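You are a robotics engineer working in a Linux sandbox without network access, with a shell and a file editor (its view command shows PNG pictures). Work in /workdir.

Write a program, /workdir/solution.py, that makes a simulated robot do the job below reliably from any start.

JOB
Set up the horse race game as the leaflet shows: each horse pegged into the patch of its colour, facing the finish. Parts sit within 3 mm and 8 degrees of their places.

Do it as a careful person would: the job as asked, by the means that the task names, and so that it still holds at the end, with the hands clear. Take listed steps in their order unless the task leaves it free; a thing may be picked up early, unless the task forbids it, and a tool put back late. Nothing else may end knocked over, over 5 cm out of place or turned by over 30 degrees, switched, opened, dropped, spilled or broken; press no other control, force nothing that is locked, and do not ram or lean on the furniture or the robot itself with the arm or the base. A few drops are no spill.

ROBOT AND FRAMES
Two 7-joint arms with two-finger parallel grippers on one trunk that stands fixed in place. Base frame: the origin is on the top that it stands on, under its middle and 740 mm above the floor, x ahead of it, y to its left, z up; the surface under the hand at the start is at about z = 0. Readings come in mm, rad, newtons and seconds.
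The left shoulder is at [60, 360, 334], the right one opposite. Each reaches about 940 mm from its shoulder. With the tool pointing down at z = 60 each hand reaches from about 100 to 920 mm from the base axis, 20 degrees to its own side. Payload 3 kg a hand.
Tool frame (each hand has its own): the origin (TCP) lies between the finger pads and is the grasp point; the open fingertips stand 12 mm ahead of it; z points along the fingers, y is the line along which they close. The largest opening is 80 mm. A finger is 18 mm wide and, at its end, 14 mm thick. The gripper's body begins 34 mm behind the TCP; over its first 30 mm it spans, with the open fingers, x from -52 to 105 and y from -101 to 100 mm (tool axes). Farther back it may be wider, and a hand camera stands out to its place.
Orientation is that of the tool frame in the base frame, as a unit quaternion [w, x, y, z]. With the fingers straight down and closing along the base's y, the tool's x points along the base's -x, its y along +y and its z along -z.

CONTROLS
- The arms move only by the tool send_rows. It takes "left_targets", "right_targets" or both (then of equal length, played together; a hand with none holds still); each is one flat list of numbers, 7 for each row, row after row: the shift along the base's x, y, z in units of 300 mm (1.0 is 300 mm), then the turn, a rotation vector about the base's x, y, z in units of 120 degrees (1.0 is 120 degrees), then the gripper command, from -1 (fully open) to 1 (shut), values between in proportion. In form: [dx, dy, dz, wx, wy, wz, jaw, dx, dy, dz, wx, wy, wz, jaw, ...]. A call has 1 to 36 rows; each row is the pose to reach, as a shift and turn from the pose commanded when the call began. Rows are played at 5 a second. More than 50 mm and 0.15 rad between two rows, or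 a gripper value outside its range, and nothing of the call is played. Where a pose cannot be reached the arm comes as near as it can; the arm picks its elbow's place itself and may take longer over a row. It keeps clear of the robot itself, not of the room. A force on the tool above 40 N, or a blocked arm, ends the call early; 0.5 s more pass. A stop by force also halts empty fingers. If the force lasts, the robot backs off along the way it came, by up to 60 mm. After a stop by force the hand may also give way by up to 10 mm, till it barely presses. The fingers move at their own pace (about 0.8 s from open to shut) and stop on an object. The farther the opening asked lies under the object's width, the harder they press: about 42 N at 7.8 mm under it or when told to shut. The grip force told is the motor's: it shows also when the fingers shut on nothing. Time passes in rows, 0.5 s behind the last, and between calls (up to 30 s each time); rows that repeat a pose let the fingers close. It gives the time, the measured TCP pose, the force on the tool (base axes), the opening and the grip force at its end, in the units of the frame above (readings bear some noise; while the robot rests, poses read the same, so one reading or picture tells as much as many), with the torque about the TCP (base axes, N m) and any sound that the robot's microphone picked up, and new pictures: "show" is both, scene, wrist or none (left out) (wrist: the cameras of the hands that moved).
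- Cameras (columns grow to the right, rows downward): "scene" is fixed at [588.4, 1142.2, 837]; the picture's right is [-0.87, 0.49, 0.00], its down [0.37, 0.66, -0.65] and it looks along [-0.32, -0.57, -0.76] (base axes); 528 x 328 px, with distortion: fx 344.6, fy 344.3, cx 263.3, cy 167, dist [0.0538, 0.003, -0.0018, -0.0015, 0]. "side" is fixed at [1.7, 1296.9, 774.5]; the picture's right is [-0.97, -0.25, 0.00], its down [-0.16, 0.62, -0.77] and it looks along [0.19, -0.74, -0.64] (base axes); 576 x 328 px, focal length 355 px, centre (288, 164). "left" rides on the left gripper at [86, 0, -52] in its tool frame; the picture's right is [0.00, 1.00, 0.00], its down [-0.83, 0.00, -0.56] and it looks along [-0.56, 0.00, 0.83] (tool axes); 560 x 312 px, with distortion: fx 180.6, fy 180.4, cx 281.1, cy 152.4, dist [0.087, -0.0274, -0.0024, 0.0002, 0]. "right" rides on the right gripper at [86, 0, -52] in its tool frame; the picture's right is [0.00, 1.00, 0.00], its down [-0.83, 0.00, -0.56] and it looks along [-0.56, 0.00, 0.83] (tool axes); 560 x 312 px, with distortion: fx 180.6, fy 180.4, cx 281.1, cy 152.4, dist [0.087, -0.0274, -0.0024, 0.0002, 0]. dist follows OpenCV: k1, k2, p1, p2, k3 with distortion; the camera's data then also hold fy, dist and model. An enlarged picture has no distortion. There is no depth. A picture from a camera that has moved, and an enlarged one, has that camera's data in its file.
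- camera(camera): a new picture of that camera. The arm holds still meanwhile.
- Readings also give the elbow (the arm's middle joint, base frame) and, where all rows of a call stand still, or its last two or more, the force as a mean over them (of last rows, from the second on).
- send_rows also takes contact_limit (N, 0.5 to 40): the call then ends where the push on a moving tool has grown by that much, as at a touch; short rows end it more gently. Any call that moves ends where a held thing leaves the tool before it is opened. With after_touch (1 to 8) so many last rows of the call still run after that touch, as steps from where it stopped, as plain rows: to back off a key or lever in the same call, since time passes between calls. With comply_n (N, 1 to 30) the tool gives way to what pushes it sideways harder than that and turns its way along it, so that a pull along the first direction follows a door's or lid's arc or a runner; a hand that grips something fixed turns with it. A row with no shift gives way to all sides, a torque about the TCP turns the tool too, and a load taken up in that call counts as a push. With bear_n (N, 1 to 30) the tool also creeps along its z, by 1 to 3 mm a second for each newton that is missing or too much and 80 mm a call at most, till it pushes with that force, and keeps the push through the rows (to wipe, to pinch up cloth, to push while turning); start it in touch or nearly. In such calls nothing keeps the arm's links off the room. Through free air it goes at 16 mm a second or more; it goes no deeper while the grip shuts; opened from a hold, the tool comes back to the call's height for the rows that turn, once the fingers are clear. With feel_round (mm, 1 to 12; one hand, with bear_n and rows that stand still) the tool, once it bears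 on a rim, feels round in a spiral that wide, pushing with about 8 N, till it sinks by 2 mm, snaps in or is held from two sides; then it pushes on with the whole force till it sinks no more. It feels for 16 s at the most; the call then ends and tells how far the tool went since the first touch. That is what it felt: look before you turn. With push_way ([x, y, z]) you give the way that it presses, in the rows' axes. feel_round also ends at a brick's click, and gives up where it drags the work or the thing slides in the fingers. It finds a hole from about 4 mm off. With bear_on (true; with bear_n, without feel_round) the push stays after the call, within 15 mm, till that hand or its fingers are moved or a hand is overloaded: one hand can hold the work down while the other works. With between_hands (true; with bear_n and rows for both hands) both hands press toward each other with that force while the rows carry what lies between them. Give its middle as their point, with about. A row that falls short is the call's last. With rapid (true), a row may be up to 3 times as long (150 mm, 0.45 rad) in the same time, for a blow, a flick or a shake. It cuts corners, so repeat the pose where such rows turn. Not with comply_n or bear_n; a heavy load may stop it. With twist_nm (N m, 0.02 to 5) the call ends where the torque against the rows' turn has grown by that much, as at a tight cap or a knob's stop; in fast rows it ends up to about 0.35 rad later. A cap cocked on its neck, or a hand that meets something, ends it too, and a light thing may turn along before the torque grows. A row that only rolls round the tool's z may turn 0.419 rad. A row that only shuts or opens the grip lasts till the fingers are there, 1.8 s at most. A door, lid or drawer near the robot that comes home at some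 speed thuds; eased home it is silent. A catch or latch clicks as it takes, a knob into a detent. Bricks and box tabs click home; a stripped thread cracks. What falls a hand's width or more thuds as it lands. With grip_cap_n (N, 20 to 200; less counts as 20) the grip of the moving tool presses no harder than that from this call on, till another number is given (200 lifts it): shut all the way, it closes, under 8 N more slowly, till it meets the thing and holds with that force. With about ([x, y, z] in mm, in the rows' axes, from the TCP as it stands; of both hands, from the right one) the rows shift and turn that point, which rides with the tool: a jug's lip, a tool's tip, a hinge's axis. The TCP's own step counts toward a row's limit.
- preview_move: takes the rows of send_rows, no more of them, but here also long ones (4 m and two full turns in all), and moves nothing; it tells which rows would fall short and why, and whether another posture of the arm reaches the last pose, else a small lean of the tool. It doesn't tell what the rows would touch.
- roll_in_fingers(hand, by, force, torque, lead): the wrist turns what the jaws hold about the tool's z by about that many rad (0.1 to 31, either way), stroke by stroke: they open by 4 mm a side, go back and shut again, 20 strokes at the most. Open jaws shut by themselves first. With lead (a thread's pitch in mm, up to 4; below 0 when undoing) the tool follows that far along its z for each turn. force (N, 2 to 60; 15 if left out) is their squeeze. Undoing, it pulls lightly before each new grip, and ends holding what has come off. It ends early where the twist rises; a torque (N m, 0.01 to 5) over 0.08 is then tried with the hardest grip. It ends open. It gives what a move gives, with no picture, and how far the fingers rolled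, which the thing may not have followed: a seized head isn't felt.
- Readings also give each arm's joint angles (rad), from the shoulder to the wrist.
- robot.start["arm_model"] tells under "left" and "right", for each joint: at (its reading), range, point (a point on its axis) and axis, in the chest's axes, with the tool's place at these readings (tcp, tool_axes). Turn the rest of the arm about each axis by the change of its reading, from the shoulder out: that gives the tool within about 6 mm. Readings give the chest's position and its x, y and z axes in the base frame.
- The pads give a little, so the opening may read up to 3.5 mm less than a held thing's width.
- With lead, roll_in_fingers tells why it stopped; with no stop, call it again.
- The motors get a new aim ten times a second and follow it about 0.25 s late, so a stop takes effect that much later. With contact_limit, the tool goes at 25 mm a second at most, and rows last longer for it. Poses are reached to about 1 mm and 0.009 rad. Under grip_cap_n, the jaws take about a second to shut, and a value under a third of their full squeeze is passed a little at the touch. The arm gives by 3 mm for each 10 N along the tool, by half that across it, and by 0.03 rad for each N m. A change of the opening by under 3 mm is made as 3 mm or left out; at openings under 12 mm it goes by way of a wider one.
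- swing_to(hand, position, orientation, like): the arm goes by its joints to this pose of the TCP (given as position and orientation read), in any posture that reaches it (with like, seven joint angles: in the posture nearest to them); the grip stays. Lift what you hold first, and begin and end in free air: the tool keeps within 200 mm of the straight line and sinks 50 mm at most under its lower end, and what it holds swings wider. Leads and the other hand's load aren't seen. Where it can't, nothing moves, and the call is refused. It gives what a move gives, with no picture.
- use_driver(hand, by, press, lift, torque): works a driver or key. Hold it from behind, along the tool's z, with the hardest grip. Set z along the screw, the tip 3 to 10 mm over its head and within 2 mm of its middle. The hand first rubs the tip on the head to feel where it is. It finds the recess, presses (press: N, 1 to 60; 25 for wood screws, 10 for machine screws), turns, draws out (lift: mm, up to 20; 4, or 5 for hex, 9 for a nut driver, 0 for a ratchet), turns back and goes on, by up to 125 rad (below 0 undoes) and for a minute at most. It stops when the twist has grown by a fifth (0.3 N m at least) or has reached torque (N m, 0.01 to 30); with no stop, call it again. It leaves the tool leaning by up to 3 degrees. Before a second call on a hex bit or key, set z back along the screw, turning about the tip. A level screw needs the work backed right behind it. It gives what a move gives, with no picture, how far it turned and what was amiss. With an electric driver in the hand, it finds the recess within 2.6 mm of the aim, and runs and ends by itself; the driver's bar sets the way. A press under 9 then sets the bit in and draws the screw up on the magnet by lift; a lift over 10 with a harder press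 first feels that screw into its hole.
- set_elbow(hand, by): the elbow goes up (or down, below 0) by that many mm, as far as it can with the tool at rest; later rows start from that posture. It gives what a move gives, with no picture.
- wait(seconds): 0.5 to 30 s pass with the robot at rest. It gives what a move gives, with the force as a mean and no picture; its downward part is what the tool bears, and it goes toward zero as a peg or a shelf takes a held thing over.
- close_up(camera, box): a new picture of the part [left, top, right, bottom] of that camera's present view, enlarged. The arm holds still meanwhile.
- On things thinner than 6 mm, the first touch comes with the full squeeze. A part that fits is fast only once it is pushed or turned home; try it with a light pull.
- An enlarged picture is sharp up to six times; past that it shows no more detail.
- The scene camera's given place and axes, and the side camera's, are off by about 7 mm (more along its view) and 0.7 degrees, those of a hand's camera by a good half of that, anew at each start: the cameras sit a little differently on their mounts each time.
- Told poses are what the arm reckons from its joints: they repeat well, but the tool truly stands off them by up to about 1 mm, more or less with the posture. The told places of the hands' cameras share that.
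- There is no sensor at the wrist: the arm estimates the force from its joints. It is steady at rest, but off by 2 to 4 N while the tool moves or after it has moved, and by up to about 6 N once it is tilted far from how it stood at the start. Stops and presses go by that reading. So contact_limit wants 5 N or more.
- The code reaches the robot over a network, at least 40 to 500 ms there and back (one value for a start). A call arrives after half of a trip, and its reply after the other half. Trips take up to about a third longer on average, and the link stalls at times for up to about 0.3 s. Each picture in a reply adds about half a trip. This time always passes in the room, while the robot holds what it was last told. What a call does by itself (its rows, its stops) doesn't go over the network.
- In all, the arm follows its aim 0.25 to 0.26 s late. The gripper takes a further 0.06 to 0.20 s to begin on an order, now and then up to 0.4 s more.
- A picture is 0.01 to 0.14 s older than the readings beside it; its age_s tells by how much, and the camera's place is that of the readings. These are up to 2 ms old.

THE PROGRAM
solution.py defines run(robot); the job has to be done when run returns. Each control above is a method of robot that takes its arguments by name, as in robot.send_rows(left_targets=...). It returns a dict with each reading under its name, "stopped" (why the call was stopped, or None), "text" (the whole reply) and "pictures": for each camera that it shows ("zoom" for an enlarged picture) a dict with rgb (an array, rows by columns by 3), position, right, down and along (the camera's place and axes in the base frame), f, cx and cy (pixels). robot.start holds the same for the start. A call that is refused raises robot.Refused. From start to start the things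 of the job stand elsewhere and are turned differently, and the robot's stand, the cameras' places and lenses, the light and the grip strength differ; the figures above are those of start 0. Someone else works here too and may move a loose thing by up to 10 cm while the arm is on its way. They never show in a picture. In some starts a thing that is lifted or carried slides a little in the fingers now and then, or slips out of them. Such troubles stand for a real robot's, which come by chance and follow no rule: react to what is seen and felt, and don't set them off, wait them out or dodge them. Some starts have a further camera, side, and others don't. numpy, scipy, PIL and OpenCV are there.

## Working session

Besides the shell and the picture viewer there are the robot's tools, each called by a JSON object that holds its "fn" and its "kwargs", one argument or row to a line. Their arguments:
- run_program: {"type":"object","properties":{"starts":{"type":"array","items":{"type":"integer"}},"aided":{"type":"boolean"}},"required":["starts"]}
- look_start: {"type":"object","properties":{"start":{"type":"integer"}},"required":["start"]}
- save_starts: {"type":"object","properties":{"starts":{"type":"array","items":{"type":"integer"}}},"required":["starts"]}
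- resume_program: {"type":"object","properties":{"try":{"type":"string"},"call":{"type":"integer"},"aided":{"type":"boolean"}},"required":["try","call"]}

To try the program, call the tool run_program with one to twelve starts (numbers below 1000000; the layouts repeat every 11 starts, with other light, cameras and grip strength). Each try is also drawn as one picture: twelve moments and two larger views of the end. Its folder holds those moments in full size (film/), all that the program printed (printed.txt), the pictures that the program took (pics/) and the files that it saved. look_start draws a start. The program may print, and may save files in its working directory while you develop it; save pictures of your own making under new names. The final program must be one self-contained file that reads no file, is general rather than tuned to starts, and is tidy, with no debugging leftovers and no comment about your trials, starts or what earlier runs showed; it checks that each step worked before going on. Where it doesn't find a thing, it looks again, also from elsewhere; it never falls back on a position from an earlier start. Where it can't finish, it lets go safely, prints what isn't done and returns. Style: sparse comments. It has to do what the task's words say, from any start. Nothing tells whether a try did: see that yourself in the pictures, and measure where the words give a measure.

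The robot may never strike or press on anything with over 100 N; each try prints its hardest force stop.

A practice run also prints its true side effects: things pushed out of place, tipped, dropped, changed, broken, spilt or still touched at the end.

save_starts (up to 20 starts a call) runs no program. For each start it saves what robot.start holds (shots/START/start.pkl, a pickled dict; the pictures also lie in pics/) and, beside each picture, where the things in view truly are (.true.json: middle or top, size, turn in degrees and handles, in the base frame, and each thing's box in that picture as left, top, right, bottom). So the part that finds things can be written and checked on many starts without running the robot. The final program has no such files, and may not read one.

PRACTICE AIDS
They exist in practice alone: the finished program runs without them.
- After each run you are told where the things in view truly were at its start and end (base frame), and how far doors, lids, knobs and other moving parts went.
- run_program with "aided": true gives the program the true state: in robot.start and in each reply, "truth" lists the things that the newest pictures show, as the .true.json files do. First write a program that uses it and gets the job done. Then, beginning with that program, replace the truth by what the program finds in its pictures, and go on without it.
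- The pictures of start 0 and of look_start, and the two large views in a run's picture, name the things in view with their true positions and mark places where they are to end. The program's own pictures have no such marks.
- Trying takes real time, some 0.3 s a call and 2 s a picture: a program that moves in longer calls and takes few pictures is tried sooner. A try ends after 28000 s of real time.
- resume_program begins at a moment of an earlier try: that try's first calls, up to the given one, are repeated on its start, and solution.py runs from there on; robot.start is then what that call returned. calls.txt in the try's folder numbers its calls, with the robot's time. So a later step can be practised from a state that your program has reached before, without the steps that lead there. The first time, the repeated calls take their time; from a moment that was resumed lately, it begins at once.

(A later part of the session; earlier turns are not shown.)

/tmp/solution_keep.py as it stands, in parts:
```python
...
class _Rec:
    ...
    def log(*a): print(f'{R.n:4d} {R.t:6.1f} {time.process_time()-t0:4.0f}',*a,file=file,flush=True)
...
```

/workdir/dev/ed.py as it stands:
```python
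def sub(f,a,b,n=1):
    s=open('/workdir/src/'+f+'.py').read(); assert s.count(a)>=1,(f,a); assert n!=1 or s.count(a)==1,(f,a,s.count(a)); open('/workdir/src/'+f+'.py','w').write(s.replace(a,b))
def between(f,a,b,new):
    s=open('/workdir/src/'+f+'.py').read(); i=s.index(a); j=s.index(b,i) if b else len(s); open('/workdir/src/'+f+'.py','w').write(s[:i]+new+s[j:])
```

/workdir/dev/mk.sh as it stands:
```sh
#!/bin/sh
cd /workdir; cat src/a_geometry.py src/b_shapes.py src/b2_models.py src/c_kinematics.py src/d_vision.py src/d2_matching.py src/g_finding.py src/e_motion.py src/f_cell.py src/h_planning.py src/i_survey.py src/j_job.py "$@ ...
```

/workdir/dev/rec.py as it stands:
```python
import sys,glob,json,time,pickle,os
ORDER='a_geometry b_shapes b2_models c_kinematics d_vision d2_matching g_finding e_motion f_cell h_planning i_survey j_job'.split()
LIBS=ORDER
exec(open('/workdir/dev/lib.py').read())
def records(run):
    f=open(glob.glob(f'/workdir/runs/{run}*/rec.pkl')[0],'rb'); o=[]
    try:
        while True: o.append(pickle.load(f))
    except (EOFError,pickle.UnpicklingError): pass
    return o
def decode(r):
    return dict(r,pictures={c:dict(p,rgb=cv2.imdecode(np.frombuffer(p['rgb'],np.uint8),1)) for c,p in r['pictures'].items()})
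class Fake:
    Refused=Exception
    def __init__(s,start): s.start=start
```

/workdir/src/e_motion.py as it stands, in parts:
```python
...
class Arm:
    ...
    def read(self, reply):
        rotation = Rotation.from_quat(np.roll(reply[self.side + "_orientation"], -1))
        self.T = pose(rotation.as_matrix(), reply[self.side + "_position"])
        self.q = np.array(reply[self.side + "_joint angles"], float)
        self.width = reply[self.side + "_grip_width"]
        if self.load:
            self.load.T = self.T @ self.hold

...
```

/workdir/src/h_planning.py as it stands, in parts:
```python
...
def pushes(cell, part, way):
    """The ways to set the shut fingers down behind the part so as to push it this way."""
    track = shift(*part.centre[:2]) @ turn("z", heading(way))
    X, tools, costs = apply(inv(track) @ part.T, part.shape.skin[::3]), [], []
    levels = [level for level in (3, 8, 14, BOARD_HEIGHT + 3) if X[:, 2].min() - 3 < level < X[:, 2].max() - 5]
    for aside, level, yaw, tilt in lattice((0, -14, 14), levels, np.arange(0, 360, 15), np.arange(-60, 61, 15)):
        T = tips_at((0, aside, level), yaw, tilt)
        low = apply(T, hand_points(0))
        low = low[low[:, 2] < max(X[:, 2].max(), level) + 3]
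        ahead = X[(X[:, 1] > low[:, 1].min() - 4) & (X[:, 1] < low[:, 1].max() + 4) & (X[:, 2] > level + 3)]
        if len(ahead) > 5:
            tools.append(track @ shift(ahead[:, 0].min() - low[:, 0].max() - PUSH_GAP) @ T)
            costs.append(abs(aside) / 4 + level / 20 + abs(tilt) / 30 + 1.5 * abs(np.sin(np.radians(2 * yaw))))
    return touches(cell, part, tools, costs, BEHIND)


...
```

```bash
cd /workdir; cat src/j_job.py
```

```text
# ---------------------------------------------------------------- handling the parts

TOUCH, MOST_SHOVES = 8, 8
STAGES = (6, 11) + (len(SLOTS),) * 4
HELD_FAST, HELD_LOOSELY = (1, .6, 1, .8, .5, .8), (5, .6, 5, .8, 8, .8)


def inspect(arm, part):
    """Fits a resting part to a new picture, in each pose that it was thought to have: the picture, and its pose or None.

    Less will do for a part that was doubted and then found again.
    """
    shape, finds = part.shape, [Find(max(BORNE_OUT - .12 * part.is_sure, .52 - .08 * part.doubts), None)]
    view, blockers = arm.look(shape.corners(part.T, 18)), arm.cell.obstructions(part)
    for guess in [part.T] + [rival for rival in part.rivals if not is_taken(arm.cell, part, rival)]:
        T, support = refine(shape, guess, [view], on_level(shape, guess, .6), blockers=blockers)
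        if shape.offset(T, guess) < 8:
            finds.append(Find(support - .03 * (guess is not part.T), right_way_up(shape, T, [view], blockers)))
    part.rivals = []
    return view, ranked(finds)[0].T


def gauge(arm, view, pressed=False):
    """Measures how the held part lies between the fingers, which counts as changed only where that fits clearly better.

    A part that was just pressed down on two pegs may have turned about the pads, but hardly slid along them.
    """
    part, blockers = arm.load, arm.cell.obstructions(arm.load)

    def fit(slack, x=0, z=0, pitch=0):
        start = view.tool @ shift(x, 0, z) @ turn("y", pitch) @ arm.grasp
        T, support = refine(part.shape, start, [view], slack, view.tool, blockers=blockers)
        return support, inv(view.tool) @ T

    support, hold = fit(HELD_FAST)
    if pressed:
        fits = [fit(HELD_FAST, pitch=pitch) for pitch in ((0,) if part.shape.is_round else (-9, -6, -3, 3, 6, 9))]
    else:
        fits = [fit(HELD_LOOSELY, *slip) for slip in [np.zeros(3), *np.diag([4, 4, 7]), *-np.diag([4, 4, 7])]]
    if support < BORNE_OUT + .1 * (not pressed):
        fits += [fit(HELD_LOOSELY, *slip) for slip in lattice((0, -9, 9), (0, -9, 9, 18), (0, -14, 14, -28, 28))]
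    better, slid = max(fits, key=lambda pair: pair[0])
    if better > max(support + .06, BORNE_OUT):
        arm.take(part, slid)
    elif support > BORNE_OUT:
        arm.hold = hold
    seen, arm.is_gauged = view.tool @ arm.hold, max(support, better) > BORNE_OUT
    if arm.is_gauged and right_way_up(part.shape, seen, [view], blockers) is not seen:
        arm.take(part, arm.hold @ FLIPS[part.shape].T)
    part.T = arm.T @ arm.hold
    return max(support, better)


def close_on(arm, hold):
    """Shuts the fingers; True if what they have is as wide as meant."""
    opening = arm.opening
    arm.grip(0)
    if abs(arm.width - hold.width) < 4.5:
        return True
    arm.grip(opening)
    return False


def pick(cell, part, station):
    arm = station.arm
    arm.other.park()
    arm.grip(station.opening)
    arm.approach(station.q, up=RISE)
    view, seen = inspect(arm, part)
    if seen is None:
        part.doubts += 1
        if part.doubts > 2:
            arm.barred.append(station.q)
        return hunt(cell, part, [view])
    if part.shape.offset(seen, part.T) > 8:
        part.T = seen
        return
    target = seen @ inv(part.T) @ station.T @ inv(view.tool) @ arm.T
    across = (station.T if part.shape.is_round else part.T @ inv(station.hold.T))[:3, 1]
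    way_in = shift(*22 * unit(Z_AXIS - across[2] * across))
    touched = arm.slide(shift(z=RISE - 30) @ way_in @ target, way_in @ target, target, contact_limit=TOUCH)
    if touched and arm.T[2, 3] > target[2, 3] + 2:
        arm.rise(1.5)
    short = max(0, arm.T[2, 3] - target[2, 3])
    if short > 8.5 or not close_on(arm, station.hold):
        arm.rise(RISE)
        arm.barred.append(station.q)
        part.known = False
        raise Halt(f"the {part.name} was missed")
    arm.take(part, inv(shift(z=short) @ target) @ target @ station.hold.T)
    for margin in (12, 40, 40):
        arm.rise(RISE)
        support = gauge(arm, arm.look(part.shape.corners(part.T, margin)))
        if (support > BORNE_OUT or margin > 12) and apply(part.T, part.shape.hull)[:, 2].min() > 20:
            break


def hand_over(part, meeting):
    giver, taker = meeting.giver, meeting.taker
    taker.park()
    taker.grip(meeting.hold.width + 14)
    giver.approach(meeting.giving)
    taker.approach(meeting.taking, back=BACK_OFF)
    planned = giver.hold
    gauge(giver, giver.look(part.shape.corners(part.T, 12)))
    if part.shape.offset(planned, giver.hold) > 5:
        return
    view = taker.look(part.shape.corners(part.T, 15))
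    seen, support = refine(part.shape, part.T, [view], (2, 2, 2, .6, .6, .6), giver.T)
    target = (seen if support > BORNE_OUT else part.T) @ inv(planned) @ meeting.T @ inv(view.tool) @ taker.T
    taker.slide(target @ shift(z=8 - BACK_OFF), target, contact_limit=TOUCH)
    if np.linalg.norm((taker.T - target)[:3, 3]) > 3.5 or not close_on(taker, meeting.hold):
        taker.slide(taker.T @ shift(z=-BACK_OFF), contact_limit=2 * TOUCH)
        taker.barred.append(meeting.taking)
        raise Halt(f"the {part.name} was not handed over")
    giver.load = None
    taker.take(part, inv(meeting.T) @ planned)
    giver.grip(giver.width + 11)
    giver.slide(giver.T @ shift(z=-BACK_OFF), contact_limit=2 * TOUCH)
    giver.park()
    gauge(taker, taker.look(part.shape.corners(part.T, 12)))


def aim(arm, seat):
    """The tool pose that brings the held part to a pose on the board, by one picture of both."""
    cell, part = arm.cell, arm.load
    view = arm.look(np.vstack([part.shape.corners(part.T, 6), part.shape.corners(cell.board.T @ seat, 30)]))
    gauge(arm, view)
    blockers = cell.part_solids()
    board, support = refine(BOARD, cell.board.T, [view], (5, 5, 1, .15, .15, 2), blockers=blockers, most=900)
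    if support < BORNE_OUT or np.linalg.norm(((board - cell.board.T) @ seat)[:3, 3]) > BOARD_DRIFT:
        arm.rise(RISE)
        find_board(cell)
        raise Halt("the board was not where it had been")
    cell.move_floor(cell.board, levelled(board, cell.board.T[2, 3]))
    return board @ seat @ inv(arm.hold) @ inv(view.tool) @ arm.T


def height_over(arm, target):
    """How far the higher end of the held part is from being down."""
    ends = apply(arm.hold, arm.load.shape.corners())
    return (apply(arm.T, ends) - apply(target, ends))[:, 2].max()


def insert(arm, target, seat):
    """Lowers the held part onto its place, feeling for the holes if it stands on their rims; True once it is down."""
    part, hold = arm.load, arm.hold
    arm.slide(shift(z=PEG + 3) @ target, shift(z=-4) @ target, step=4, contact_limit=6)
    landed = height_over(arm, target)
    if arm.is_gauged and 3 < landed < PEG + 8:
        arm.feel_down()
    if not -8 < height_over(arm, target) < max(6, landed - PEG + 2):
        return False
    view = arm.look(part.shape.corners(part.T, 12))
    seen, support = refine(part.shape, seat, [view], SEAT_SLACK, seat, blockers=arm.cell.obstructions(part))
    is_seen_down = support > max(BORNE_OUT, gauge(arm, view, pressed=True) - .05) and part.shape.offset(seen, seat) < 3.5
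    return is_seen_down or part.shape.offset(hold, arm.hold) < 5


def push_home(arm, closing):
    """Turns a fence that stands ajar about its one peg, between loosened fingers, till the other peg drops in."""
    arm.load = None
    arm.grip(19)
    home = closing @ arm.T
    arm.slide(shift(*6 * unit((home - arm.T)[:3, 3])) @ home, step=2, contact_limit=6)
    arm.slide(home, step=3)


def release(arm, opening):
    arm.load = None
    arm.grip(opening)
    arm.rise(RISE)


def confirm_seat(arm, part, seat):
    """Checks that a part just let go is down, from right above and, if that leaves a doubt, from other sides."""
    cell, view = arm.cell, arm.look(part.shape.corners(seat, 18))
    part.T = seat
    part.known = check_seat(cell, part, seat, [view])
    if not cell.is_seated(part):
        hunt(cell, part)
    if not cell.is_seated(part):
        raise Halt(f"the {part.name} is not down")


def place(cell, part, slot, station):
    arm = station.arm
    seat = inv(cell.board.T) @ station.T @ station.hold.T
    arm.other.park()
    arm.approach(station.q, up=RISE)
    target = aim(arm, seat)
    for _ in range(3):
        if part.shape.offset(station.hold.T, arm.hold) > 5:
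            return arm.rise(max(0, target[2, 3] + RISE - arm.T[2, 3]))
        arm.slide(shift(z=max(0, PEG + 5 - height_over(arm, target))) @ arm.T, shift(z=PEG + 9) @ target, contact_limit=2 * TOUCH)
        target = aim(arm, seat)
        if part.shape.offset(station.hold.T, arm.hold) <= 5 and insert(arm, target, cell.board.T @ slot):
            if station.closing is not EYE:
                push_home(arm, station.closing)
            release(arm, station.opening + 6 * (station.closing is not EYE))
            return confirm_seat(arm, part, cell.board.T @ slot)
    arm.rise(RISE)
    arm.barred.append(station.q)
    raise Halt(f"the {part.name} did not go in")


def set_aside(cell, arm):
    """Lays the held part down on a free spot of the table, if it can in a way in which it rests."""
    part, things, opening = arm.load, cell.solids(arm.load), min(80, arm.width + 14)
    spots, rng = table_spots(cell), np.random.default_rng(len(arm.barred))
    spots = spots[clearance(cell.leaflet.solids() + KEEP_OFF, spots, 100) > 70]
    hanging = shift(z=2 + arm.outline()[:, 2].max()) @ DOWNWARD @ arm.hold
    for rests in (resting_poses(part.shape, [0]), [hanging]):
        poses = np.array([shift(x, y) @ turn("z", rng.uniform(0, 360)) @ rng.choice(rests) @ rng.choice(part.shape.symmetries)
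                          for x, y, _ in rng.choice(spots, 3000)])
        tools = poses @ inv(arm.hold)
        free = (tools[:, 2, 2] < -.4) & (clearance(things[1:], apply(poses, part.shape.hull)).min(1) > 20)
        tools = tools[free & (clearance(things, apply(tools, hand_points(opening, fine=False))).min(1) > 1)][:200]
        q, cost = arm.free_postures(tools, shift(z=RISE) @ tools, things, arm.other.berth(arm.other.rest))
        if np.isfinite(cost).any():
            arm.other.park()
            arm.approach(q[cost.argmin()], up=RISE)
            return put_down(arm)
    raise Halt(f"there is no room to lay down the {part.name}")


def put_down(arm):
    """Lowers the held part till it bears on something, and lets go."""
    part = arm.load
    arm.slide(shift(z=-apply(part.T, part.shape.hull)[:, 2].min() - 5) @ arm.T, contact_limit=6)
    part.known = False
    release(arm, min(80, arm.width + 14))


def shove(cell, part, station):
    """Moves a part along with the shut fingers, set behind it or bearing lightly on its top."""
    arm, way = station.arm, unit(station.closing[:3, 3])
    arm.other.park()
    arm.grip(0)
    arm.approach(station.q, up=RISE)
    view, seen = inspect(arm, part)
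    if seen is None and (part.doubts < 2 or not part.is_sure):
        part.doubts += 1
        part.not_at += [part.centre] * (not part.is_sure)
        return hunt(cell, part, [view])
    if seen is not None and part.shape.offset(seen, part.T) > 8:
        part.T = seen
        return
    moved, on_top = np.zeros(3) if seen is None else apply(seen, part.shape.centre) - part.centre, station.hold is ON_TOP
    moved = moved - 4 * Z_AXIS if on_top else (moved @ way) * way
    start, part.known = shift(*moved) @ station.T @ inv(view.tool) @ arm.T, False
    if not arm.slide(shift(z=30) @ start, shift(z=10) @ start, contact_limit=TOUCH):
        arm.slide(start, step=2, contact_limit=6)
    if arm.T[2, 3] < start[2, 3] + (9 if on_top else 2.5):
        start = shift(z=-2 * on_top) @ arm.T
        arm.slide(start, station.closing @ start, contact_limit=TOUCH + 10 * on_top)
        part.T = shift(*(arm.T - start)[:2, 3]) @ part.T
        if not on_top:
            arm.slide(shift(*-4 * way) @ arm.T)
    arm.rise(RISE)
    if arm.T[2, 3] < start[2, 3] + RISE / 2:
        arm.slide(shift(z=RISE) @ start, contact_limit=TOUCH)


# ---------------------------------------------------------------- the job

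def choose(cell, parts, goal):
    """That one of the parts that is easiest to bring to the goal, and the way; those on or right by the board come first."""
    strays = [part for part in parts if clearance(cell.board.solids(), part.centre, 50) < 40 and part.shoves < MOST_SHOVES]
    best = None
    for part in sorted(strays or parts, key=lambda part: np.linalg.norm(part.centre - goal[:3, 3])):
        if best is None or best[0] > HANDOVER_COST + 2:
            way = *plan(cell, part, goal), part
            best = min(best or way, way, key=lambda way: way[0])
    return best[2], best[1]


def make_room(cell, part, goal):
    """Moves a part that has no way to its goal, or one that is in the way there, to where it is easier to handle."""
    blocked = not leavings(cell, part, goal, holds_of(part.shape), cell.arms, 2)
    spot = goal[:3, 3] if blocked else part.centre
    gaps = {other: clearance(other.solids(), spot, 200) for other in cell.loose()}
    gaps.update({other: 45 for other in hindrance(cell, part, goal, spot)})
    near = [other for other in gaps if gaps[other] < 110 and other.shoves < MOST_SHOVES]
    for other in sorted(near, key=lambda other: gaps[other] + 30 * other.shoves):
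        other.shoves += 1
        for station in takings(cell, other, holds_of(other.shape), 2)[:1]:
            pick(cell, other, station)
            return set_aside(cell, station.arm) if station.arm.load else None
        station = None if cell.is_seated(other) else shoving(cell, other)
        if station:
            return shove(cell, other, station)
    part.known = False
    raise Stuck(f"there is no way to bring the {part.name} to its place")


def advance(cell, name, slot):
    """Takes the next step towards having a part in this slot."""
    for part in cell.parts:
        if part.T is not None and not part.known:
            attempt(hunt, cell, part)
            return
    parts, goal = [part for part in cell.parts if part.name == name and not cell.is_seated(part)], cell.board.T @ slot
    if any(arm.load not in parts + [None] for arm in cell.arms):
        return empty_hands(cell)
    if name == "beam" and "post" in dict(cell.unfilled()):
        raise Stuck("the posts are not up")
    if not any(part.known for part in parts):
        return hunt(cell, parts[0])
    part, steps = choose(cell, [part for part in parts if cell.holder(part)] or [part for part in parts if part.known], goal)
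    if not steps and cell.holder(part):
        set_aside(cell, cell.holder(part))
    elif not steps:
        make_room(cell, part, goal)
    elif not cell.holder(part):
        pick(cell, part, steps[0])
    elif len(steps) > 2:
        hand_over(part, steps[1])
    else:
        place(cell, part, slot, steps[1])


def attempt(step, *arguments):
    """Takes a step, and gives the trouble that ended it, if any."""
    try:
        step(*arguments)
    except Exception as trouble:
        print("Setback:", trouble)
        return trouble
    return None


def empty_hands(cell):
    for arm in cell.arms:
        for _ in range(3):
            if arm.load:
                attempt(set_aside, cell, arm)
        if arm.load:
            attempt(put_down, arm)


def fill(cell, name, slot):
    """Works at a slot till it is filled or too much has gone wrong, starting afresh with empty hands now and then."""
    for _ in range(3):
        for arm in cell.arms:
            arm.barred.clear()
        setbacks = []
        for _ in range(24):
            if not cell.is_filled(name, slot) and len(setbacks) < 4 and not any(isinstance(trouble, Stuck) for trouble in setbacks):
                setbacks += filter(None, [attempt(advance, cell, name, slot)])
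        empty_hands(cell)
        if Lost in map(type, setbacks):
            return


def review(cell):
    """Checks the board and each part on it from above, and from other sides what is left in doubt."""
    slots, views = {part: inv(cell.board.T) @ part.T for part in cell.parts if cell.is_seated(part)}, []
    for _ in range(3):
        for view in tour(cell, np.array([part.centre for part in slots]), views) if slots else ():
            confirm_board(cell, view)
            views.append(view)
        for part, slot in slots.items() if views else ():
            part.known = check_seat(cell, part, cell.board.T @ slot, views)
        slots = {part: slot for part, slot in slots.items() if not cell.is_seated(part)}


def set_up(cell, slots):
    """Fills these slots in their order and checks them, at once where something was heard to fall."""
    for count, step in enumerate(slots):
        fill(cell, *step)
        if cell.heard_fall:
            cell.heard_fall = False
            attempt(review, cell)
            for earlier in slots[:count + 1]:
                fill(cell, *earlier)
    attempt(review, cell)


def run(robot):
    cell = Cell(robot)
    if any(attempt(get_ready, cell) is None for _ in range(2)):
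        for count in STAGES:
            if cell.unfilled():
                set_up(cell, SLOTS[:count])
    for arm in cell.arms:
        attempt(arm.park)
    undone = ", ".join(name for name, _ in cell.unfilled())
    print(f"Not set up: {undone}" if undone else "The game is set up.")
```

```bash
cd /workdir; cat dev/x1.py; sed -n 30,62p runs/055_start1439/calls.txt | cut -c1-150 | tail -3; grep -n "" runs/055_start1439/calls.txt | sed -n 400,412p | cut -c1-160; python3 dev/x1.py 055_start1439 452 456 519 520 533 540
```

```text
exec(open('/workdir/dev/rec.py').read())
R=records(sys.argv[1]); ims=[]
for n in map(int,sys.argv[2:]):
    name,k,r=R[n]
    if name!='close_up': print(n,name); continue
    im=decode(r)['pictures']['zoom']['rgb'].copy(); cv2.putText(im,f'{n} {k["camera"][0]}',(3,15),0,.5,(255,255,0),1); ims.append(im)
while len(ims)%3: ims.append(ims[0]*0)
cv2.imwrite('/workdir/dev/g.png',np.vstack([np.hstack(ims[i:i+3]) for i in range(0,len(ims),3)])[...,::-1])
60 99.3 s close_up
61 99.7 s close_up
62 100.0 s close_up
400:400 722.1 s close_up
401:401 727.8 s send_rows
402:402 736.6 s swing_to
403:403 738.5 s swing_to
404:404 738.7 s preview_move
405:405 739.0 s close_up
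406:406 742.3 s send_rows
407:407 744.2 s send_rows
408:408 745.5 s send_rows
409:409 745.8 s close_up
410:410 750.2 s send_rows
411:411 759.2 s swing_to
412:412 761.5 s swing_toTraceback (most recent call last):
  File "/workdir/dev/x1.py", line 4, in <module>
    name,k,r=R[n]
             ~^^^
IndexError: list index out of range
```

```bash
cd /workdir; python3 - <<'E'
exec(open('/workdir/dev/rec.py').read())
R=records('055_start1439')
for n,(name,k,r) in enumerate(R[:112]):
    if name=='close_up': print(n,k['camera'][0],end='; ')
print()
for n in range(24,36):
    name,k,r=R[n]; r=decode(r)
    print(n,name,{a:(np.round(b,2).tolist() if isinstance(b,list) and len(b)<8 else '') for a,b in k.items()}, r.get('t'), r.get('right_position'), r.get('right_grip_width'), r.get('right_finger_force'), r.get('stopped'))
E
```

```text
Traceback (most recent call last):
  File "<stdin>", line 3, in <module>
ValueError: too many values to unpack (expected 3)
```

```bash
cd /workdir; cat dev/rec.py | head -40; cat dev/wrap.py | cut -c1-220
```

```text
import sys,glob,json,time,pickle,os
ORDER='a_geometry b_shapes b2_models c_kinematics d_vision d2_matching g_finding e_motion f_cell h_planning i_survey j_job'.split()
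LIBS=ORDER
exec(open('/workdir/dev/lib.py').read())
def records(run):
    f=open(glob.glob(f'/workdir/runs/{run}*/rec.pkl')[0],'rb'); o=[]
    try:
        while True: o.append(pickle.load(f))
    except (EOFError,pickle.UnpicklingError): pass
    return o
def decode(r):
    return dict(r,pictures={c:dict(p,rgb=cv2.imdecode(np.frombuffer(p['rgb'],np.uint8),1)) for c,p in r['pictures'].items()})
class Fake:
    Refused=Exception
    def __init__(s,start): s.start=start


# DEV
import pickle,time,sys,io,traceback
np.set_printoptions(precision=1,suppress=True,linewidth=220)
def _show(way):
    if not way[1]: return 'NO WAY'
    o=f'{way[0]:.1f}'
    for st in way[1]:
        if isinstance(st,Station):
            if st.T is None: continue
            o+=f' [{st.arm.side[0]} c{st.cost:.1f} tilt{angle(st.T[:3,2],-Z_AXIS):.0f} roll{np.degrees(np.arcsin(st.T[2,1])):.0f} at{inv(st.hold.T)[:3,3].round()} w{st.hold.width:.0f}+{st.opening-st.hold.width:.0f}{"" if
        else: o+=f' <meet {st.giver.chain.frames(st.giving)[0,6,:3,3].round()} w{st.hold.width:.0f}>'
    return o
_K=np.array([1,1,1,57.3,57.3,57.3])
class _Rec:
    def __init__(s,robot,log):
        s.robot,s.start,s.Refused,s.log,s.n,s.t=robot,robot.start,robot.Refused,log,0,0
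        s.out=open('rec.pkl','wb'); pickle.dump(robot.start,s.out); s.truth=[]
    def __getattr__(s,name):
        def f(**k):
            s.n+=1
            if s.n>1800: s.log('CALL CAP'); raise SystemExit('call cap')
            try: r=getattr(s.robot,name)(**k)
            except s.Refused as e:
                pickle.dump((name,k,str(e)),s.out); s.log('  REFUSED',name,k.get('hand'),np.array(k.get('position',0)),str(e)[:160]); raise
            q=dict(r); q['pictures']={c:dict(p,rgb=cv2.imencode('.png',p['rgb'])[1].tobytes()) for c,p in r.get('pictures',{}).items()}
            pickle.dump((name,k,q),s.out); s.out.flush(); s.t=r.get('t',s.t); s.truth=r.get('truth') or s.truth
            if name=='send_rows' and r['stopped']:
                sd='left' if 'left_targets' in k else 'right'
                s.log('   rows',sd[0],len(k[sd+'_targets'])//7,np.array(r[sd+'_position']),'F',np.array(r[sd+'_force']),'w',r[sd+'_grip_width'],str(r['stopped']).split('):')[-1][:50])
            if name=='swing_to' and r['stopped']: s.log('   SWING STOPPED',r['text'][:300])
            for line in r.get('text','').split('\n'):
                if 'sound' in line.lower() or 'heard' in line.lower(): s.log('   SOUND',line[:200])
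            return r
        return f
def _snapper(G,R,path):
    """dumps cell states at each advance and stock-taking"""
    import pickle
    out=open(path,'wb'); V=G['View']; init=V.__init__; seen={}
    def init2(s,picture,cast=1,mount=G['EYE'],blockers=()):
        init(s,picture,cast,mount,blockers); s.args=(picture,cast)
    V.__init__=init2
    def solid(b): return ('box',b.T,b.half) if hasattr(b,'half') else ('ball',b.centre,b.extent)
    def state(c):
        things=[c.board,c.leaflet]+c.blocks+c.parts
        return dict(n=R.n,surveyed=c.surveyed,truth=R.truth,things=[(t.T,t.known,t.not_at) for t in things],
                    arms=[dict({k:getattr(a,k) for k in('T','q','width','mount','hold','grasp','opening','reluctance','barred','rest')},load=c.parts.index(a.load) if a.load else None) for a in c.arms])
    def view(v):
        if getattr(v,'key',None) is None:
            v.key=len(seen); seen[v.key]=1; p,cast=v.args
            pickle.dump(('view',v.key,dict(p,rgb=G['cv2'].imencode('.png',p['rgb'])[1].tobytes()),cast,G['inv'](v.told)@v.T,[solid(b) for b in v.blockers]),out)
        return v.key
    adv,stock=G['advance'],G['take_stock']
    def advance(c,name,slot,*a):
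        pickle.dump(('advance',state(c),name,slot),out); out.flush(); return adv(c,name,slot,*a)
    def take_stock(c,views,*a,**k):
        pickle.dump(('stock',state(c),[view(v) for v in views]),out); out.flush(); return stock(c,views,*a,**k)
    G['advance'],G['take_stock']=advance,take_stock
_run=run
def run(robot):
    G=globals(); file=open('log.txt','w'); t0=time.process_time()
    def log(*a): print(f'{R.n:4d} {R.t:6.1f} {time.process_time()-t0:4.0f}',*a,file=file,flush=True)
    R=_Rec(robot,log); depth=[]; sup=[]; held=[]; G['LOG']=log; _snapper(G,R,'snap.pkl')
    def tr(name,centre):
        ts=[t for t in R.truth if name in t['name']]
        if not ts: return ''
        t=min(ts,key=lambda t:np.linalg.norm(centre-t['centre'])); return f"| true {np.array(t['centre'])-centre} yaw {t['yaw']} tilt {t.get('tilt')}"
    def hook(name,before=None,after=None):
        f=G[name]
        def g(*a,**k):
            if before: before(*a,**k)
            depth.append(name)
            try: r=f(*a,**k)
            except Halt as e:
                if len(depth)<4 and name!='advance': log('HALT in',name,e)
                raise
            except Exception:
                log('BUG in',name,traceback.format_exc()); raise
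            finally: depth.pop()
            if after: after(r,*a,**k)
            return r
        G[name]=g
    names={HORSE:'horse',FENCE:'fence',CUP:'cup',POST:'post',BEAM:'beam',BOARD:'board'}
    def refined(r,shape,T,views,*a,**k):
        sup.append(r[1])
        if depth and depth[-1] in('inspect','aim','hand_over','review'):
            v=views[0]; ax=v.tool if depth[-1]=='gauge' else EYE; C=apply(r[0],shape.centre)
            d=np.r_[(C-apply(T,shape.centre))@ax[:3,:3],untwist(r[0]@inv(T))[3:]@ax[:3,:3]*57.3]
            log('    fit',depth[-1],names[shape],f'{r[1]:.2f}',d,f'yaw {heading(r[0][:3,0]):.1f} tilt {angle(r[0][:3,2],Z_AXIS):.1f}',tr(names[shape],C))
    hook('refine',None,refined)
    hook('glimpse_board',None,lambda r,c:log('glimpse',round(r.score,2),r.T is not None and (r.T[:2,3],round(heading(r.T[:3,0])))))
    hook('find_board',None,lambda r,c:log('board',c.board.T[:3,3],round(heading(c.board.T[:3,0]),1)))
    hook('align_camera',None,lambda r,a,*_:log('align',a.side,r,untwist(a.mount)*_K,a.cell.board.T[:3,3],round(heading(a.cell.board.T[:3,0]),1)))
    hook('tour',None,lambda r,*a,**k:log('tour',[v.eye for v in r]))
    hook('search',None,lambda r,th,*a,**k:log('   search',th.name,[(round(float(f.score),2),*apply(f.T,th.shape.centre).round().astype(int).tolist()) for f in r[:5]]))
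    hook('tumbled_finds',None,lambda r,th,*a,**k:log('   tumbled',th.name,[(round(float(f.score),2),*apply(f.T,th.shape.centre).round().astype(int).tolist(),round(angle(f.T[:3,2],Z_AXIS))) for f in ranked(r)[:4]]))
    hook('is_doubtful',None,lambda r,th,*a:r and log('   doubtful',th.name))
    hook('take_stock',None,lambda r,c,v,*a:log('stock; missing',[p.name for p in c.parts+c.blocks if not p.known],c.leaflet.T is not None))
    hook('hunt',lambda c,p,*a:log('HUNT',p.name),lambda r,c,p,*a:log(' found',p.name,p.centre,f'tilt {angle(p.T[:3,2],Z_AXIS):.0f}',len(p.rivals),tr(p.name,p.centre)))
    hook('plan',None,lambda r,c,p,g:log(' plan',p.name,p.centre,_show(r)))
    hook('fill',lambda c,n,s:log('=== ',n,s[:3,3]))
    for n in('pick','hand_over','place'): hook(n,(lambda n:lambda *a:log(' ',n))(n))
    for n in('inspect','aim'): hook(n)
    hook('close_on',None,lambda r,a,h:log('   closed',r,a.width,h.width))
    hook('insert',None,lambda r,a,t,*_:log('   INSERT',r,round(height_over(a,t),1),(a.T-t)[:3,3]))
    def gauged(r,a,v,**k):
        d=a.hold@inv(a.grasp); C=a.load.centre
        log('    gauge',' '.join(f'{s:.2f}' for s in sup[:8]),f'n{len(sup)} {max(sup):.2f}','SLID' if a.grasp is not held[0] else '',(a.hold-held[0])[:3,3],(untwist(a.hold@inv(held[0]))*_K)[3:],f'tilt {angle(a.load.T[:3,
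    def gauging(a,v,**k): sup.clear(); held[:]=[a.grasp]
    hook('gauge',gauging,gauged)
    hook('check_seat',lambda *a:sup.clear(),lambda r,c,p,seat,v:log('    seat',p.name,r,p.T is seat,' '.join(f'{s:.2f}' for s in sup),tr(names[p.shape],apply(seat,p.shape.centre))))
    hook('right_way_up',None,lambda r,sh,T,v,b:r is not T and depth[-1:]!=['search'] and log('    FLIP',names[sh],depth[-1:],apply(T,sh.centre),r[:3,2]))
    hook('advance'); hook('get_ready'); hook('hindrance',None,lambda r,*a:log('  hindrance',[p.name for p in r]))
    hook('review',lambda c:log('REVIEW')); hook('set_aside',lambda *a:log('SET ASIDE'))
    hook('make_room',lambda c,p,g:log('MAKE ROOM',p.name,p.centre))
    hook('shove',lambda c,p,s:log('SHOVE',p.name,p.centre,s.arm.side,f'tilt {angle(s.T[:3,2],-Z_AXIS):.0f}',s.T[:3,3],s.closing[:3,3]),lambda r,c,p,s:log('  shoved to',p.centre,tr(p.name,p.centre)))
    _run(R); log('end')
```

```bash
cd /workdir; python3 - <<'E'
exec(open('/workdir/dev/rec.py').read())
R=records('055_start1439')
for n in range(1,112):
    name,k,r=R[n]
    if name=='close_up': print(n,k['camera'][0],end='; ')
print()
for n in range(26,36):
    name,k,r=R[n]
    if isinstance(r,str): print(n,name,r); continue
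    print(n,name,k.get('hand'), r.get('t'), r.get('right_position'), r.get('right_grip_width'), r.get('right_finger_force'), r.get('stopped'))
E
python3 dev/x1.py 055_start1439 25 29 87 91 92 102
```

```text
4 r; 10 r; 11 r; 12 r; 13 r; 15 r; 16 r; 17 r; 18 r; 20 r; 25 r; 29 r; 36 r; 37 r; 38 r; 39 r; 40 r; 41 r; 43 r; 44 r; 45 r; 46 r; 51 l; 52 l; 53 l; 54 l; 55 l; 56 l; 58 l; 59 l; 60 l; 61 l; 62 l; 63 l; 66 l; 67 l; 68 l; 69 l; 70 l; 71 l; 73 l; 74 l; 75 l; 76 l; 77 l; 78 l; 80 l; 81 l; 82 l; 83 l; 87 l; 89 l; 90 l; 91 l; 92 l; 94 l; 95 l; 96 l; 97 l; 102 l; 109 l; 110 l; 111 l; 
26 send_rows None 742.3 [47.1, 228.1, 19.6] 63.8 0.1 None
27 send_rows None 744.2 [47.0, 228.0, 19.6] 49.0 23.0 None
28 send_rows None 745.5 [46.4, 227.8, 80.0] 49.0 23.0 None
29 close_up None None None None None None
30 send_rows None 750.2 [46.5, 227.9, 79.6] 49.0 22.7 None
31 swing_to right 759.2 [-14.1, 206.8, 114.4] 49.0 22.8 None
32 swing_to right 761.5 [46.7, 228.0, 189.8] 49.0 23.1 None
33 swing_to right 765.2 [431.2, -42.3, 313.0] 49.0 22.4 None
34 swing_to right 768.0 [509.9, 202.8, 295.4] 0.0 0.0 stopped (right hand): the held thing left the tool; the commanded pose is now the measured one
35 swing_to right 769.9 [460.2, 106.4, 324.8] 0.0 17.4 None
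```

View /workdir/dev/g.png

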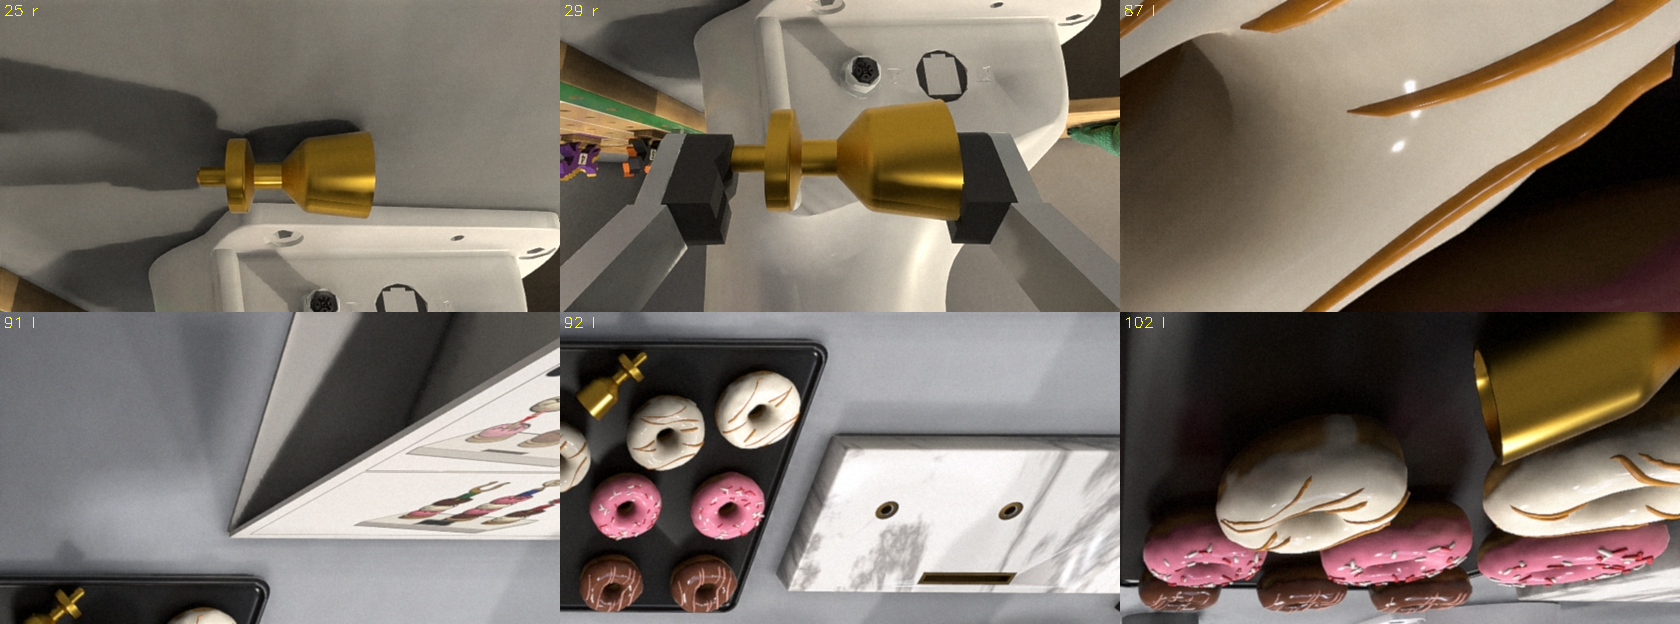

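```bash
cd /workdir; cp -r src src_bak17; python3 - <<'E'
exec(open('/workdir/dev/ed.py').read())
sub('h_planning',"        if len(ahead) > 5:\n","        if len(ahead) > 5 and low[:, 0].max() < 25:\n")
E
diff -r src src_bak17; cat dev/st.py | head -50
python3 - <<'E'
exec(open('/workdir/dev/st.py').read())
import glob,re
# replay the earlier shove decisions with the new rule
for lg in sorted(glob.glob('/workdir/runs/0[45]*/log.txt')):
    t=open(lg).read()
    for m in re.finditer(r'^ *(\d+) .*SHOVE (.*)$',t,re.M):
        if '055_' not in lg: print(lg.split('/')[-2],m.group(1),m.group(2)[:130])
E
```

```text
diff -r src/h_planning.py src_bak17/h_planning.py
286c286
<         if len(ahead) > 5 and low[:, 0].max() < 25:
---
>         if len(ahead) > 5:
exec(open('/workdir/dev/rec.py').read())
np.set_printoptions(precision=1,suppress=True,linewidth=220)
exec(open('/workdir/dev/wrap.py').read().split('_K=')[0].replace('# DEV',''))
class Snap:
    def __init__(s,run):
        s.dir=glob.glob(f'/workdir/runs/{run}')[0]; s.start=pickle.load(open(s.dir+'/rec.pkl','rb')); f=open(s.dir+'/snap.pkl','rb'); s.pics={}; s.steps=[]
        try:
            while True:
                e=pickle.load(f)
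                if e[0]=='view': s.pics[e[1]]=e[2:]
                else: s.steps.append(e)
        except (EOFError,pickle.UnpicklingError): pass
    def cell(s,st):
        c=Cell(Fake(s.start)); c.surveyed=st['surveyed']; c.truth=st['truth']; c.n=st['n']
        for t,(T,k,na) in zip([c.board,c.leaflet]+c.blocks+c.parts,st['things']): t.T,t.known,t.not_at=T,k,list(na)
        for a,d in zip(c.arms,st['arms']):
            a.__dict__.update(d); a.barred=list(a.barred); a.load=None if d['load'] is None else c.parts[d['load']]
        return c
    def view(s,key):
        p,cast,mount,bl=s.pics[key]; p=dict(p,rgb=cv2.imdecode(np.frombuffer(p['rgb'],np.uint8),1))
        v=View(p,cast,mount,[Box(-b[2],b[2],b[1]) if b[0]=='box' else Ball(b[1],b[2]) for b in bl]); v.raw=p['rgb']; return v
    def at(s,kind,n,i=0):
        e=[e for e in s.steps if e[0]==kind and e[1]['n']>=n][i]; c=s.cell(e[1])
        return (c,e[2],e[3]) if kind=='advance' else (c,[s.view(k) for k in e[2]])
040_start887 389 cup [527.7  99.6  11.7] left tilt 0 [500.7 126.8  25. ] [ 66.2 -66.7   0. ]
042_start1001 393 fence [112.3 225.4   5. ] right tilt 0 [106.2 193.6  21. ] [ 40.2 -36.1   0. ]
042_start992 335 fence [151.8 241.2   5. ] right tilt 10 [157.  223.1  22.4] [-51.2 -88.2   0. ]
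042_start997 391 cup [523.6 102.1  11.7] left tilt 0 [497.5 130.3  25. ] [ 36.6 -39.7   0. ]
044_start5 222 post [372.8  90.4  28. ] right tilt 10 [379.4  92.8  48.5] [53.3 -8.5  0. ]
044_start7 157 post [496.5 112.1   8. ] left tilt 15 [487.3 174.8  26.9] [  6.6 -29.3   0. ]
044_start7 280 post [139.6 265.9   8. ] right tilt 30 [172.1 278.7  32.8] [  2.7 -29.9   0. ]
044_start7 302 post [139.6 261.2   8. ] right tilt 30 [172.2 273.7  32.8] [  2.7 -29.9   0. ]
044_start7 349 post [138.5 255.7   8. ] right tilt 30 [171.  268.3  32.8] [  -4.5 -109.9    0. ]
044_start7 365 post [137.9 251.    8. ] right tilt 30 [170.6 263.1  32.8] [  19.  -140.7    0. ]
044_start7 384 post [138.4 248.6   8. ] right tilt 30 [171.1 260.6  32.8] [  19.  -140.7    0. ]
044_start7 403 post [138.5 246.4   8. ] right tilt 30 [159.7 256.   30.6] [   9.2 -101.6    0. ]
044_start7 421 post [137.3 238.2   8. ] right tilt 30 [158.5 247.9  30.6] [   9.2 -101.6    0. ]
044_start8 172 post [ 451.2 -709.8    8. ] right tilt 0 [ 428.9 -715.9   27.7] [-93.9  -4.8   0. ]
044_start8 190 post [ 408.4 -724.9    8. ] right tilt 0 [ 415.9 -710.9   25. ] [-310.    -2.2    0. ]
044_start8 231 post [ 405.4 -726.2    8. ] right tilt 0 [ 412.9 -712.1   25. ] [-318.    -2.2    0. ]
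044_start8 280 post [ 397.4 -727.2    8. ] right tilt 0 [ 405.  -713.2   25. ] [-294.    -2.1    0. ]
044_start8 300 cup [ 475.5 -751.3   11.7] right tilt 15 [ 483.3 -692.2   16.9] [  -4.3 -117.9    0. ]
044_start8 317 post [ 395.8 -727.1   10.4] right tilt 20 [ 393.6 -722.2   31.9] [-260.    32.4    0. ]
044_start8 335 post [ 369.9 -725.2    9.7] right tilt 15 [ 428.4 -719.2   26.9] [-262.    -1.8    0. ]
044_start8 451 post [ 544.  -213.3    8. ] right tilt 0 [ 477.7 -231.6   15. ] [52.1 14.3  0. ]
046_start1107 402 cup [525.4 100.4  11.7] left tilt 0 [499.4 128.9  25. ] [ 36.4 -39.9   0. ]
047_start1327 432 cup [535.8  94.7  11.7] right tilt 15 [555.8 115.7  26.9] [-13.8 -52.2   0. ]
048_start1437 471 cup [525.6 101.2  11.7] left tilt 0 [498.5 128.4  25. ] [ 38.1 -38.3   0. ]
048_start1439 397 cup [ 46.3 232.3  11.7] right tilt 45 [ 29.8 230.8  39.7] [132.7 -18.5   0. ]
048_start1439 416 cup [ 39.3 230.3  11.7] left tilt 45 [ 56.2 226.9  39.7] [132.7 -18.5   0. ]
048_start1439 425 cup [ 54.2 229.2  10.6] right tilt 45 [-28.1 224.7  27.8] [101.  -14.1   0. ]
048_start1439 431 cup [ 54.2 229.2  10.6] left tilt 45 [-10.8 198.9  17.8] [86.5 18.5  0. ]
048_start1439 455 cup [ 95.  260.6  11.7] left tilt 60 [ 55.2 215.2  26.8] [67.8 38.5  0. ]
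048_start1439 470 cup [116.2 285.9  11.7] left tilt 60 [ 97.7 233.8  26.8] [17.5 20.6  0. ]
048_start1439 489 cup [118.6 290.5  11.7] right tilt 60 [ 92.4 219.8  26.8] [16.9 23.7  0. ]
049_start1540 429 post [478.9 289.7  18.1] left tilt 0 [467. 308.  37.] [ 33.9 -51.9   0. ]
049_start1540 453 post [482.6 285.8  19.1] left tilt 0 [469.5 312.9  37. ] [  58.  -120.8    0. ]
049_start1540 474 post [485.9 280.1  19.9] left tilt 0 [473.3 309.5  37. ] [ 37.  -86.4   0. ]
049_start1540 495 post [488.3 275.8  20. ] left tilt 0 [479.7 306.7  37. ] [  36.1 -129.     0. ]
049_start1540 514 post [495.6 274.4   8. ] left tilt 10 [503.4 272.2  28.5] [  24.8 -131.7    0. ]
049_start1540 532 post [497.2 270.    8. ] left tilt 15 [489.  329.   26.9] [  26.8 -114.9    0. ]
049_start1540 551 post [499.7 265.4   8. ] left tilt 15 [497.2 322.3  26.9] [  21.3 -148.5    0. ]
049_start1540 568 post [501.  245.2   8. ] left tilt 15 [498.5 302.2  26.9] [  15.6 -108.9    0. ]
049_start1547 222 black horse [180.8 644.7   7.3] left tilt 20 [167.4 636.3  26. ] [-52.5  33.    0. ]
049_start1547 442 fence [289.2 -39.    1.3] left tilt 30 [285.1  55.1  17.9] [  1.3 -30.    0. ]
049_start1549 373 cup [  3.9 181.9  11.7] right tilt 30 [ 18.4 190.4  39.7] [ 95.3 -54.9   0. ]
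049_start1549 400 cup [  7.5 174.   11.7] right tilt 15 [-31.7 184.4  26.9] [138.6 -57.2   0. ]
049_start1549 407 cup [  7.5 174.   11.7] right tilt 15 [-31.7 184.4  26.9] [138.6 -57.2   0. ]
049_start1549 408 cup [  7.5 174.   11.7] right tilt 30 [-121.4  132.3   27.9] [28.6  9.1  0. ]
049_start1549 409 cup [  7.5 174.   11.7] right tilt 15 [-31.7 184.4  26.9] [138.6 -57.2   0. ]
049_start1549 416 cup [  7.5 174.   11.7] right tilt 15 [-31.7 184.4  26.9] [138.6 -57.2   0. ]
049_start1549 417 cup [  7.5 174.   11.7] right tilt 30 [-121.4  132.3   27.9] [28.6  9.1  0. ]
049_start1549 418 cup [  7.5 174.   11.7] right tilt 15 [-31.7 184.4  26.9] [138.6 -57.2   0. ]
054_start1439 21 cup [ 46.1 232.2  11.7] right tilt 30 [ -4.9 211.2  22.9] [108.5  18.3   0. ]
054_start1439 43 cup [112.1 272.1  11.7] left tilt 60 [ 78.8 222.1  27.8] [55.8 42.2  0. ]
```

```bash
cd /workdir; sh dev/mk.sh; awk 'length>132{print FILENAME": "FNR}' solution.py; python3 -m pyflakes solution.py 2>&1 | head; python3 -c "import solution" && echo ok; grep -n -i -E "pickle|open\(|DEV|truth" solution.py | head; wc solution.py
```

```text
python3.13: No module named pyflakes
ok
  2413  16101 123190 solution.py
```

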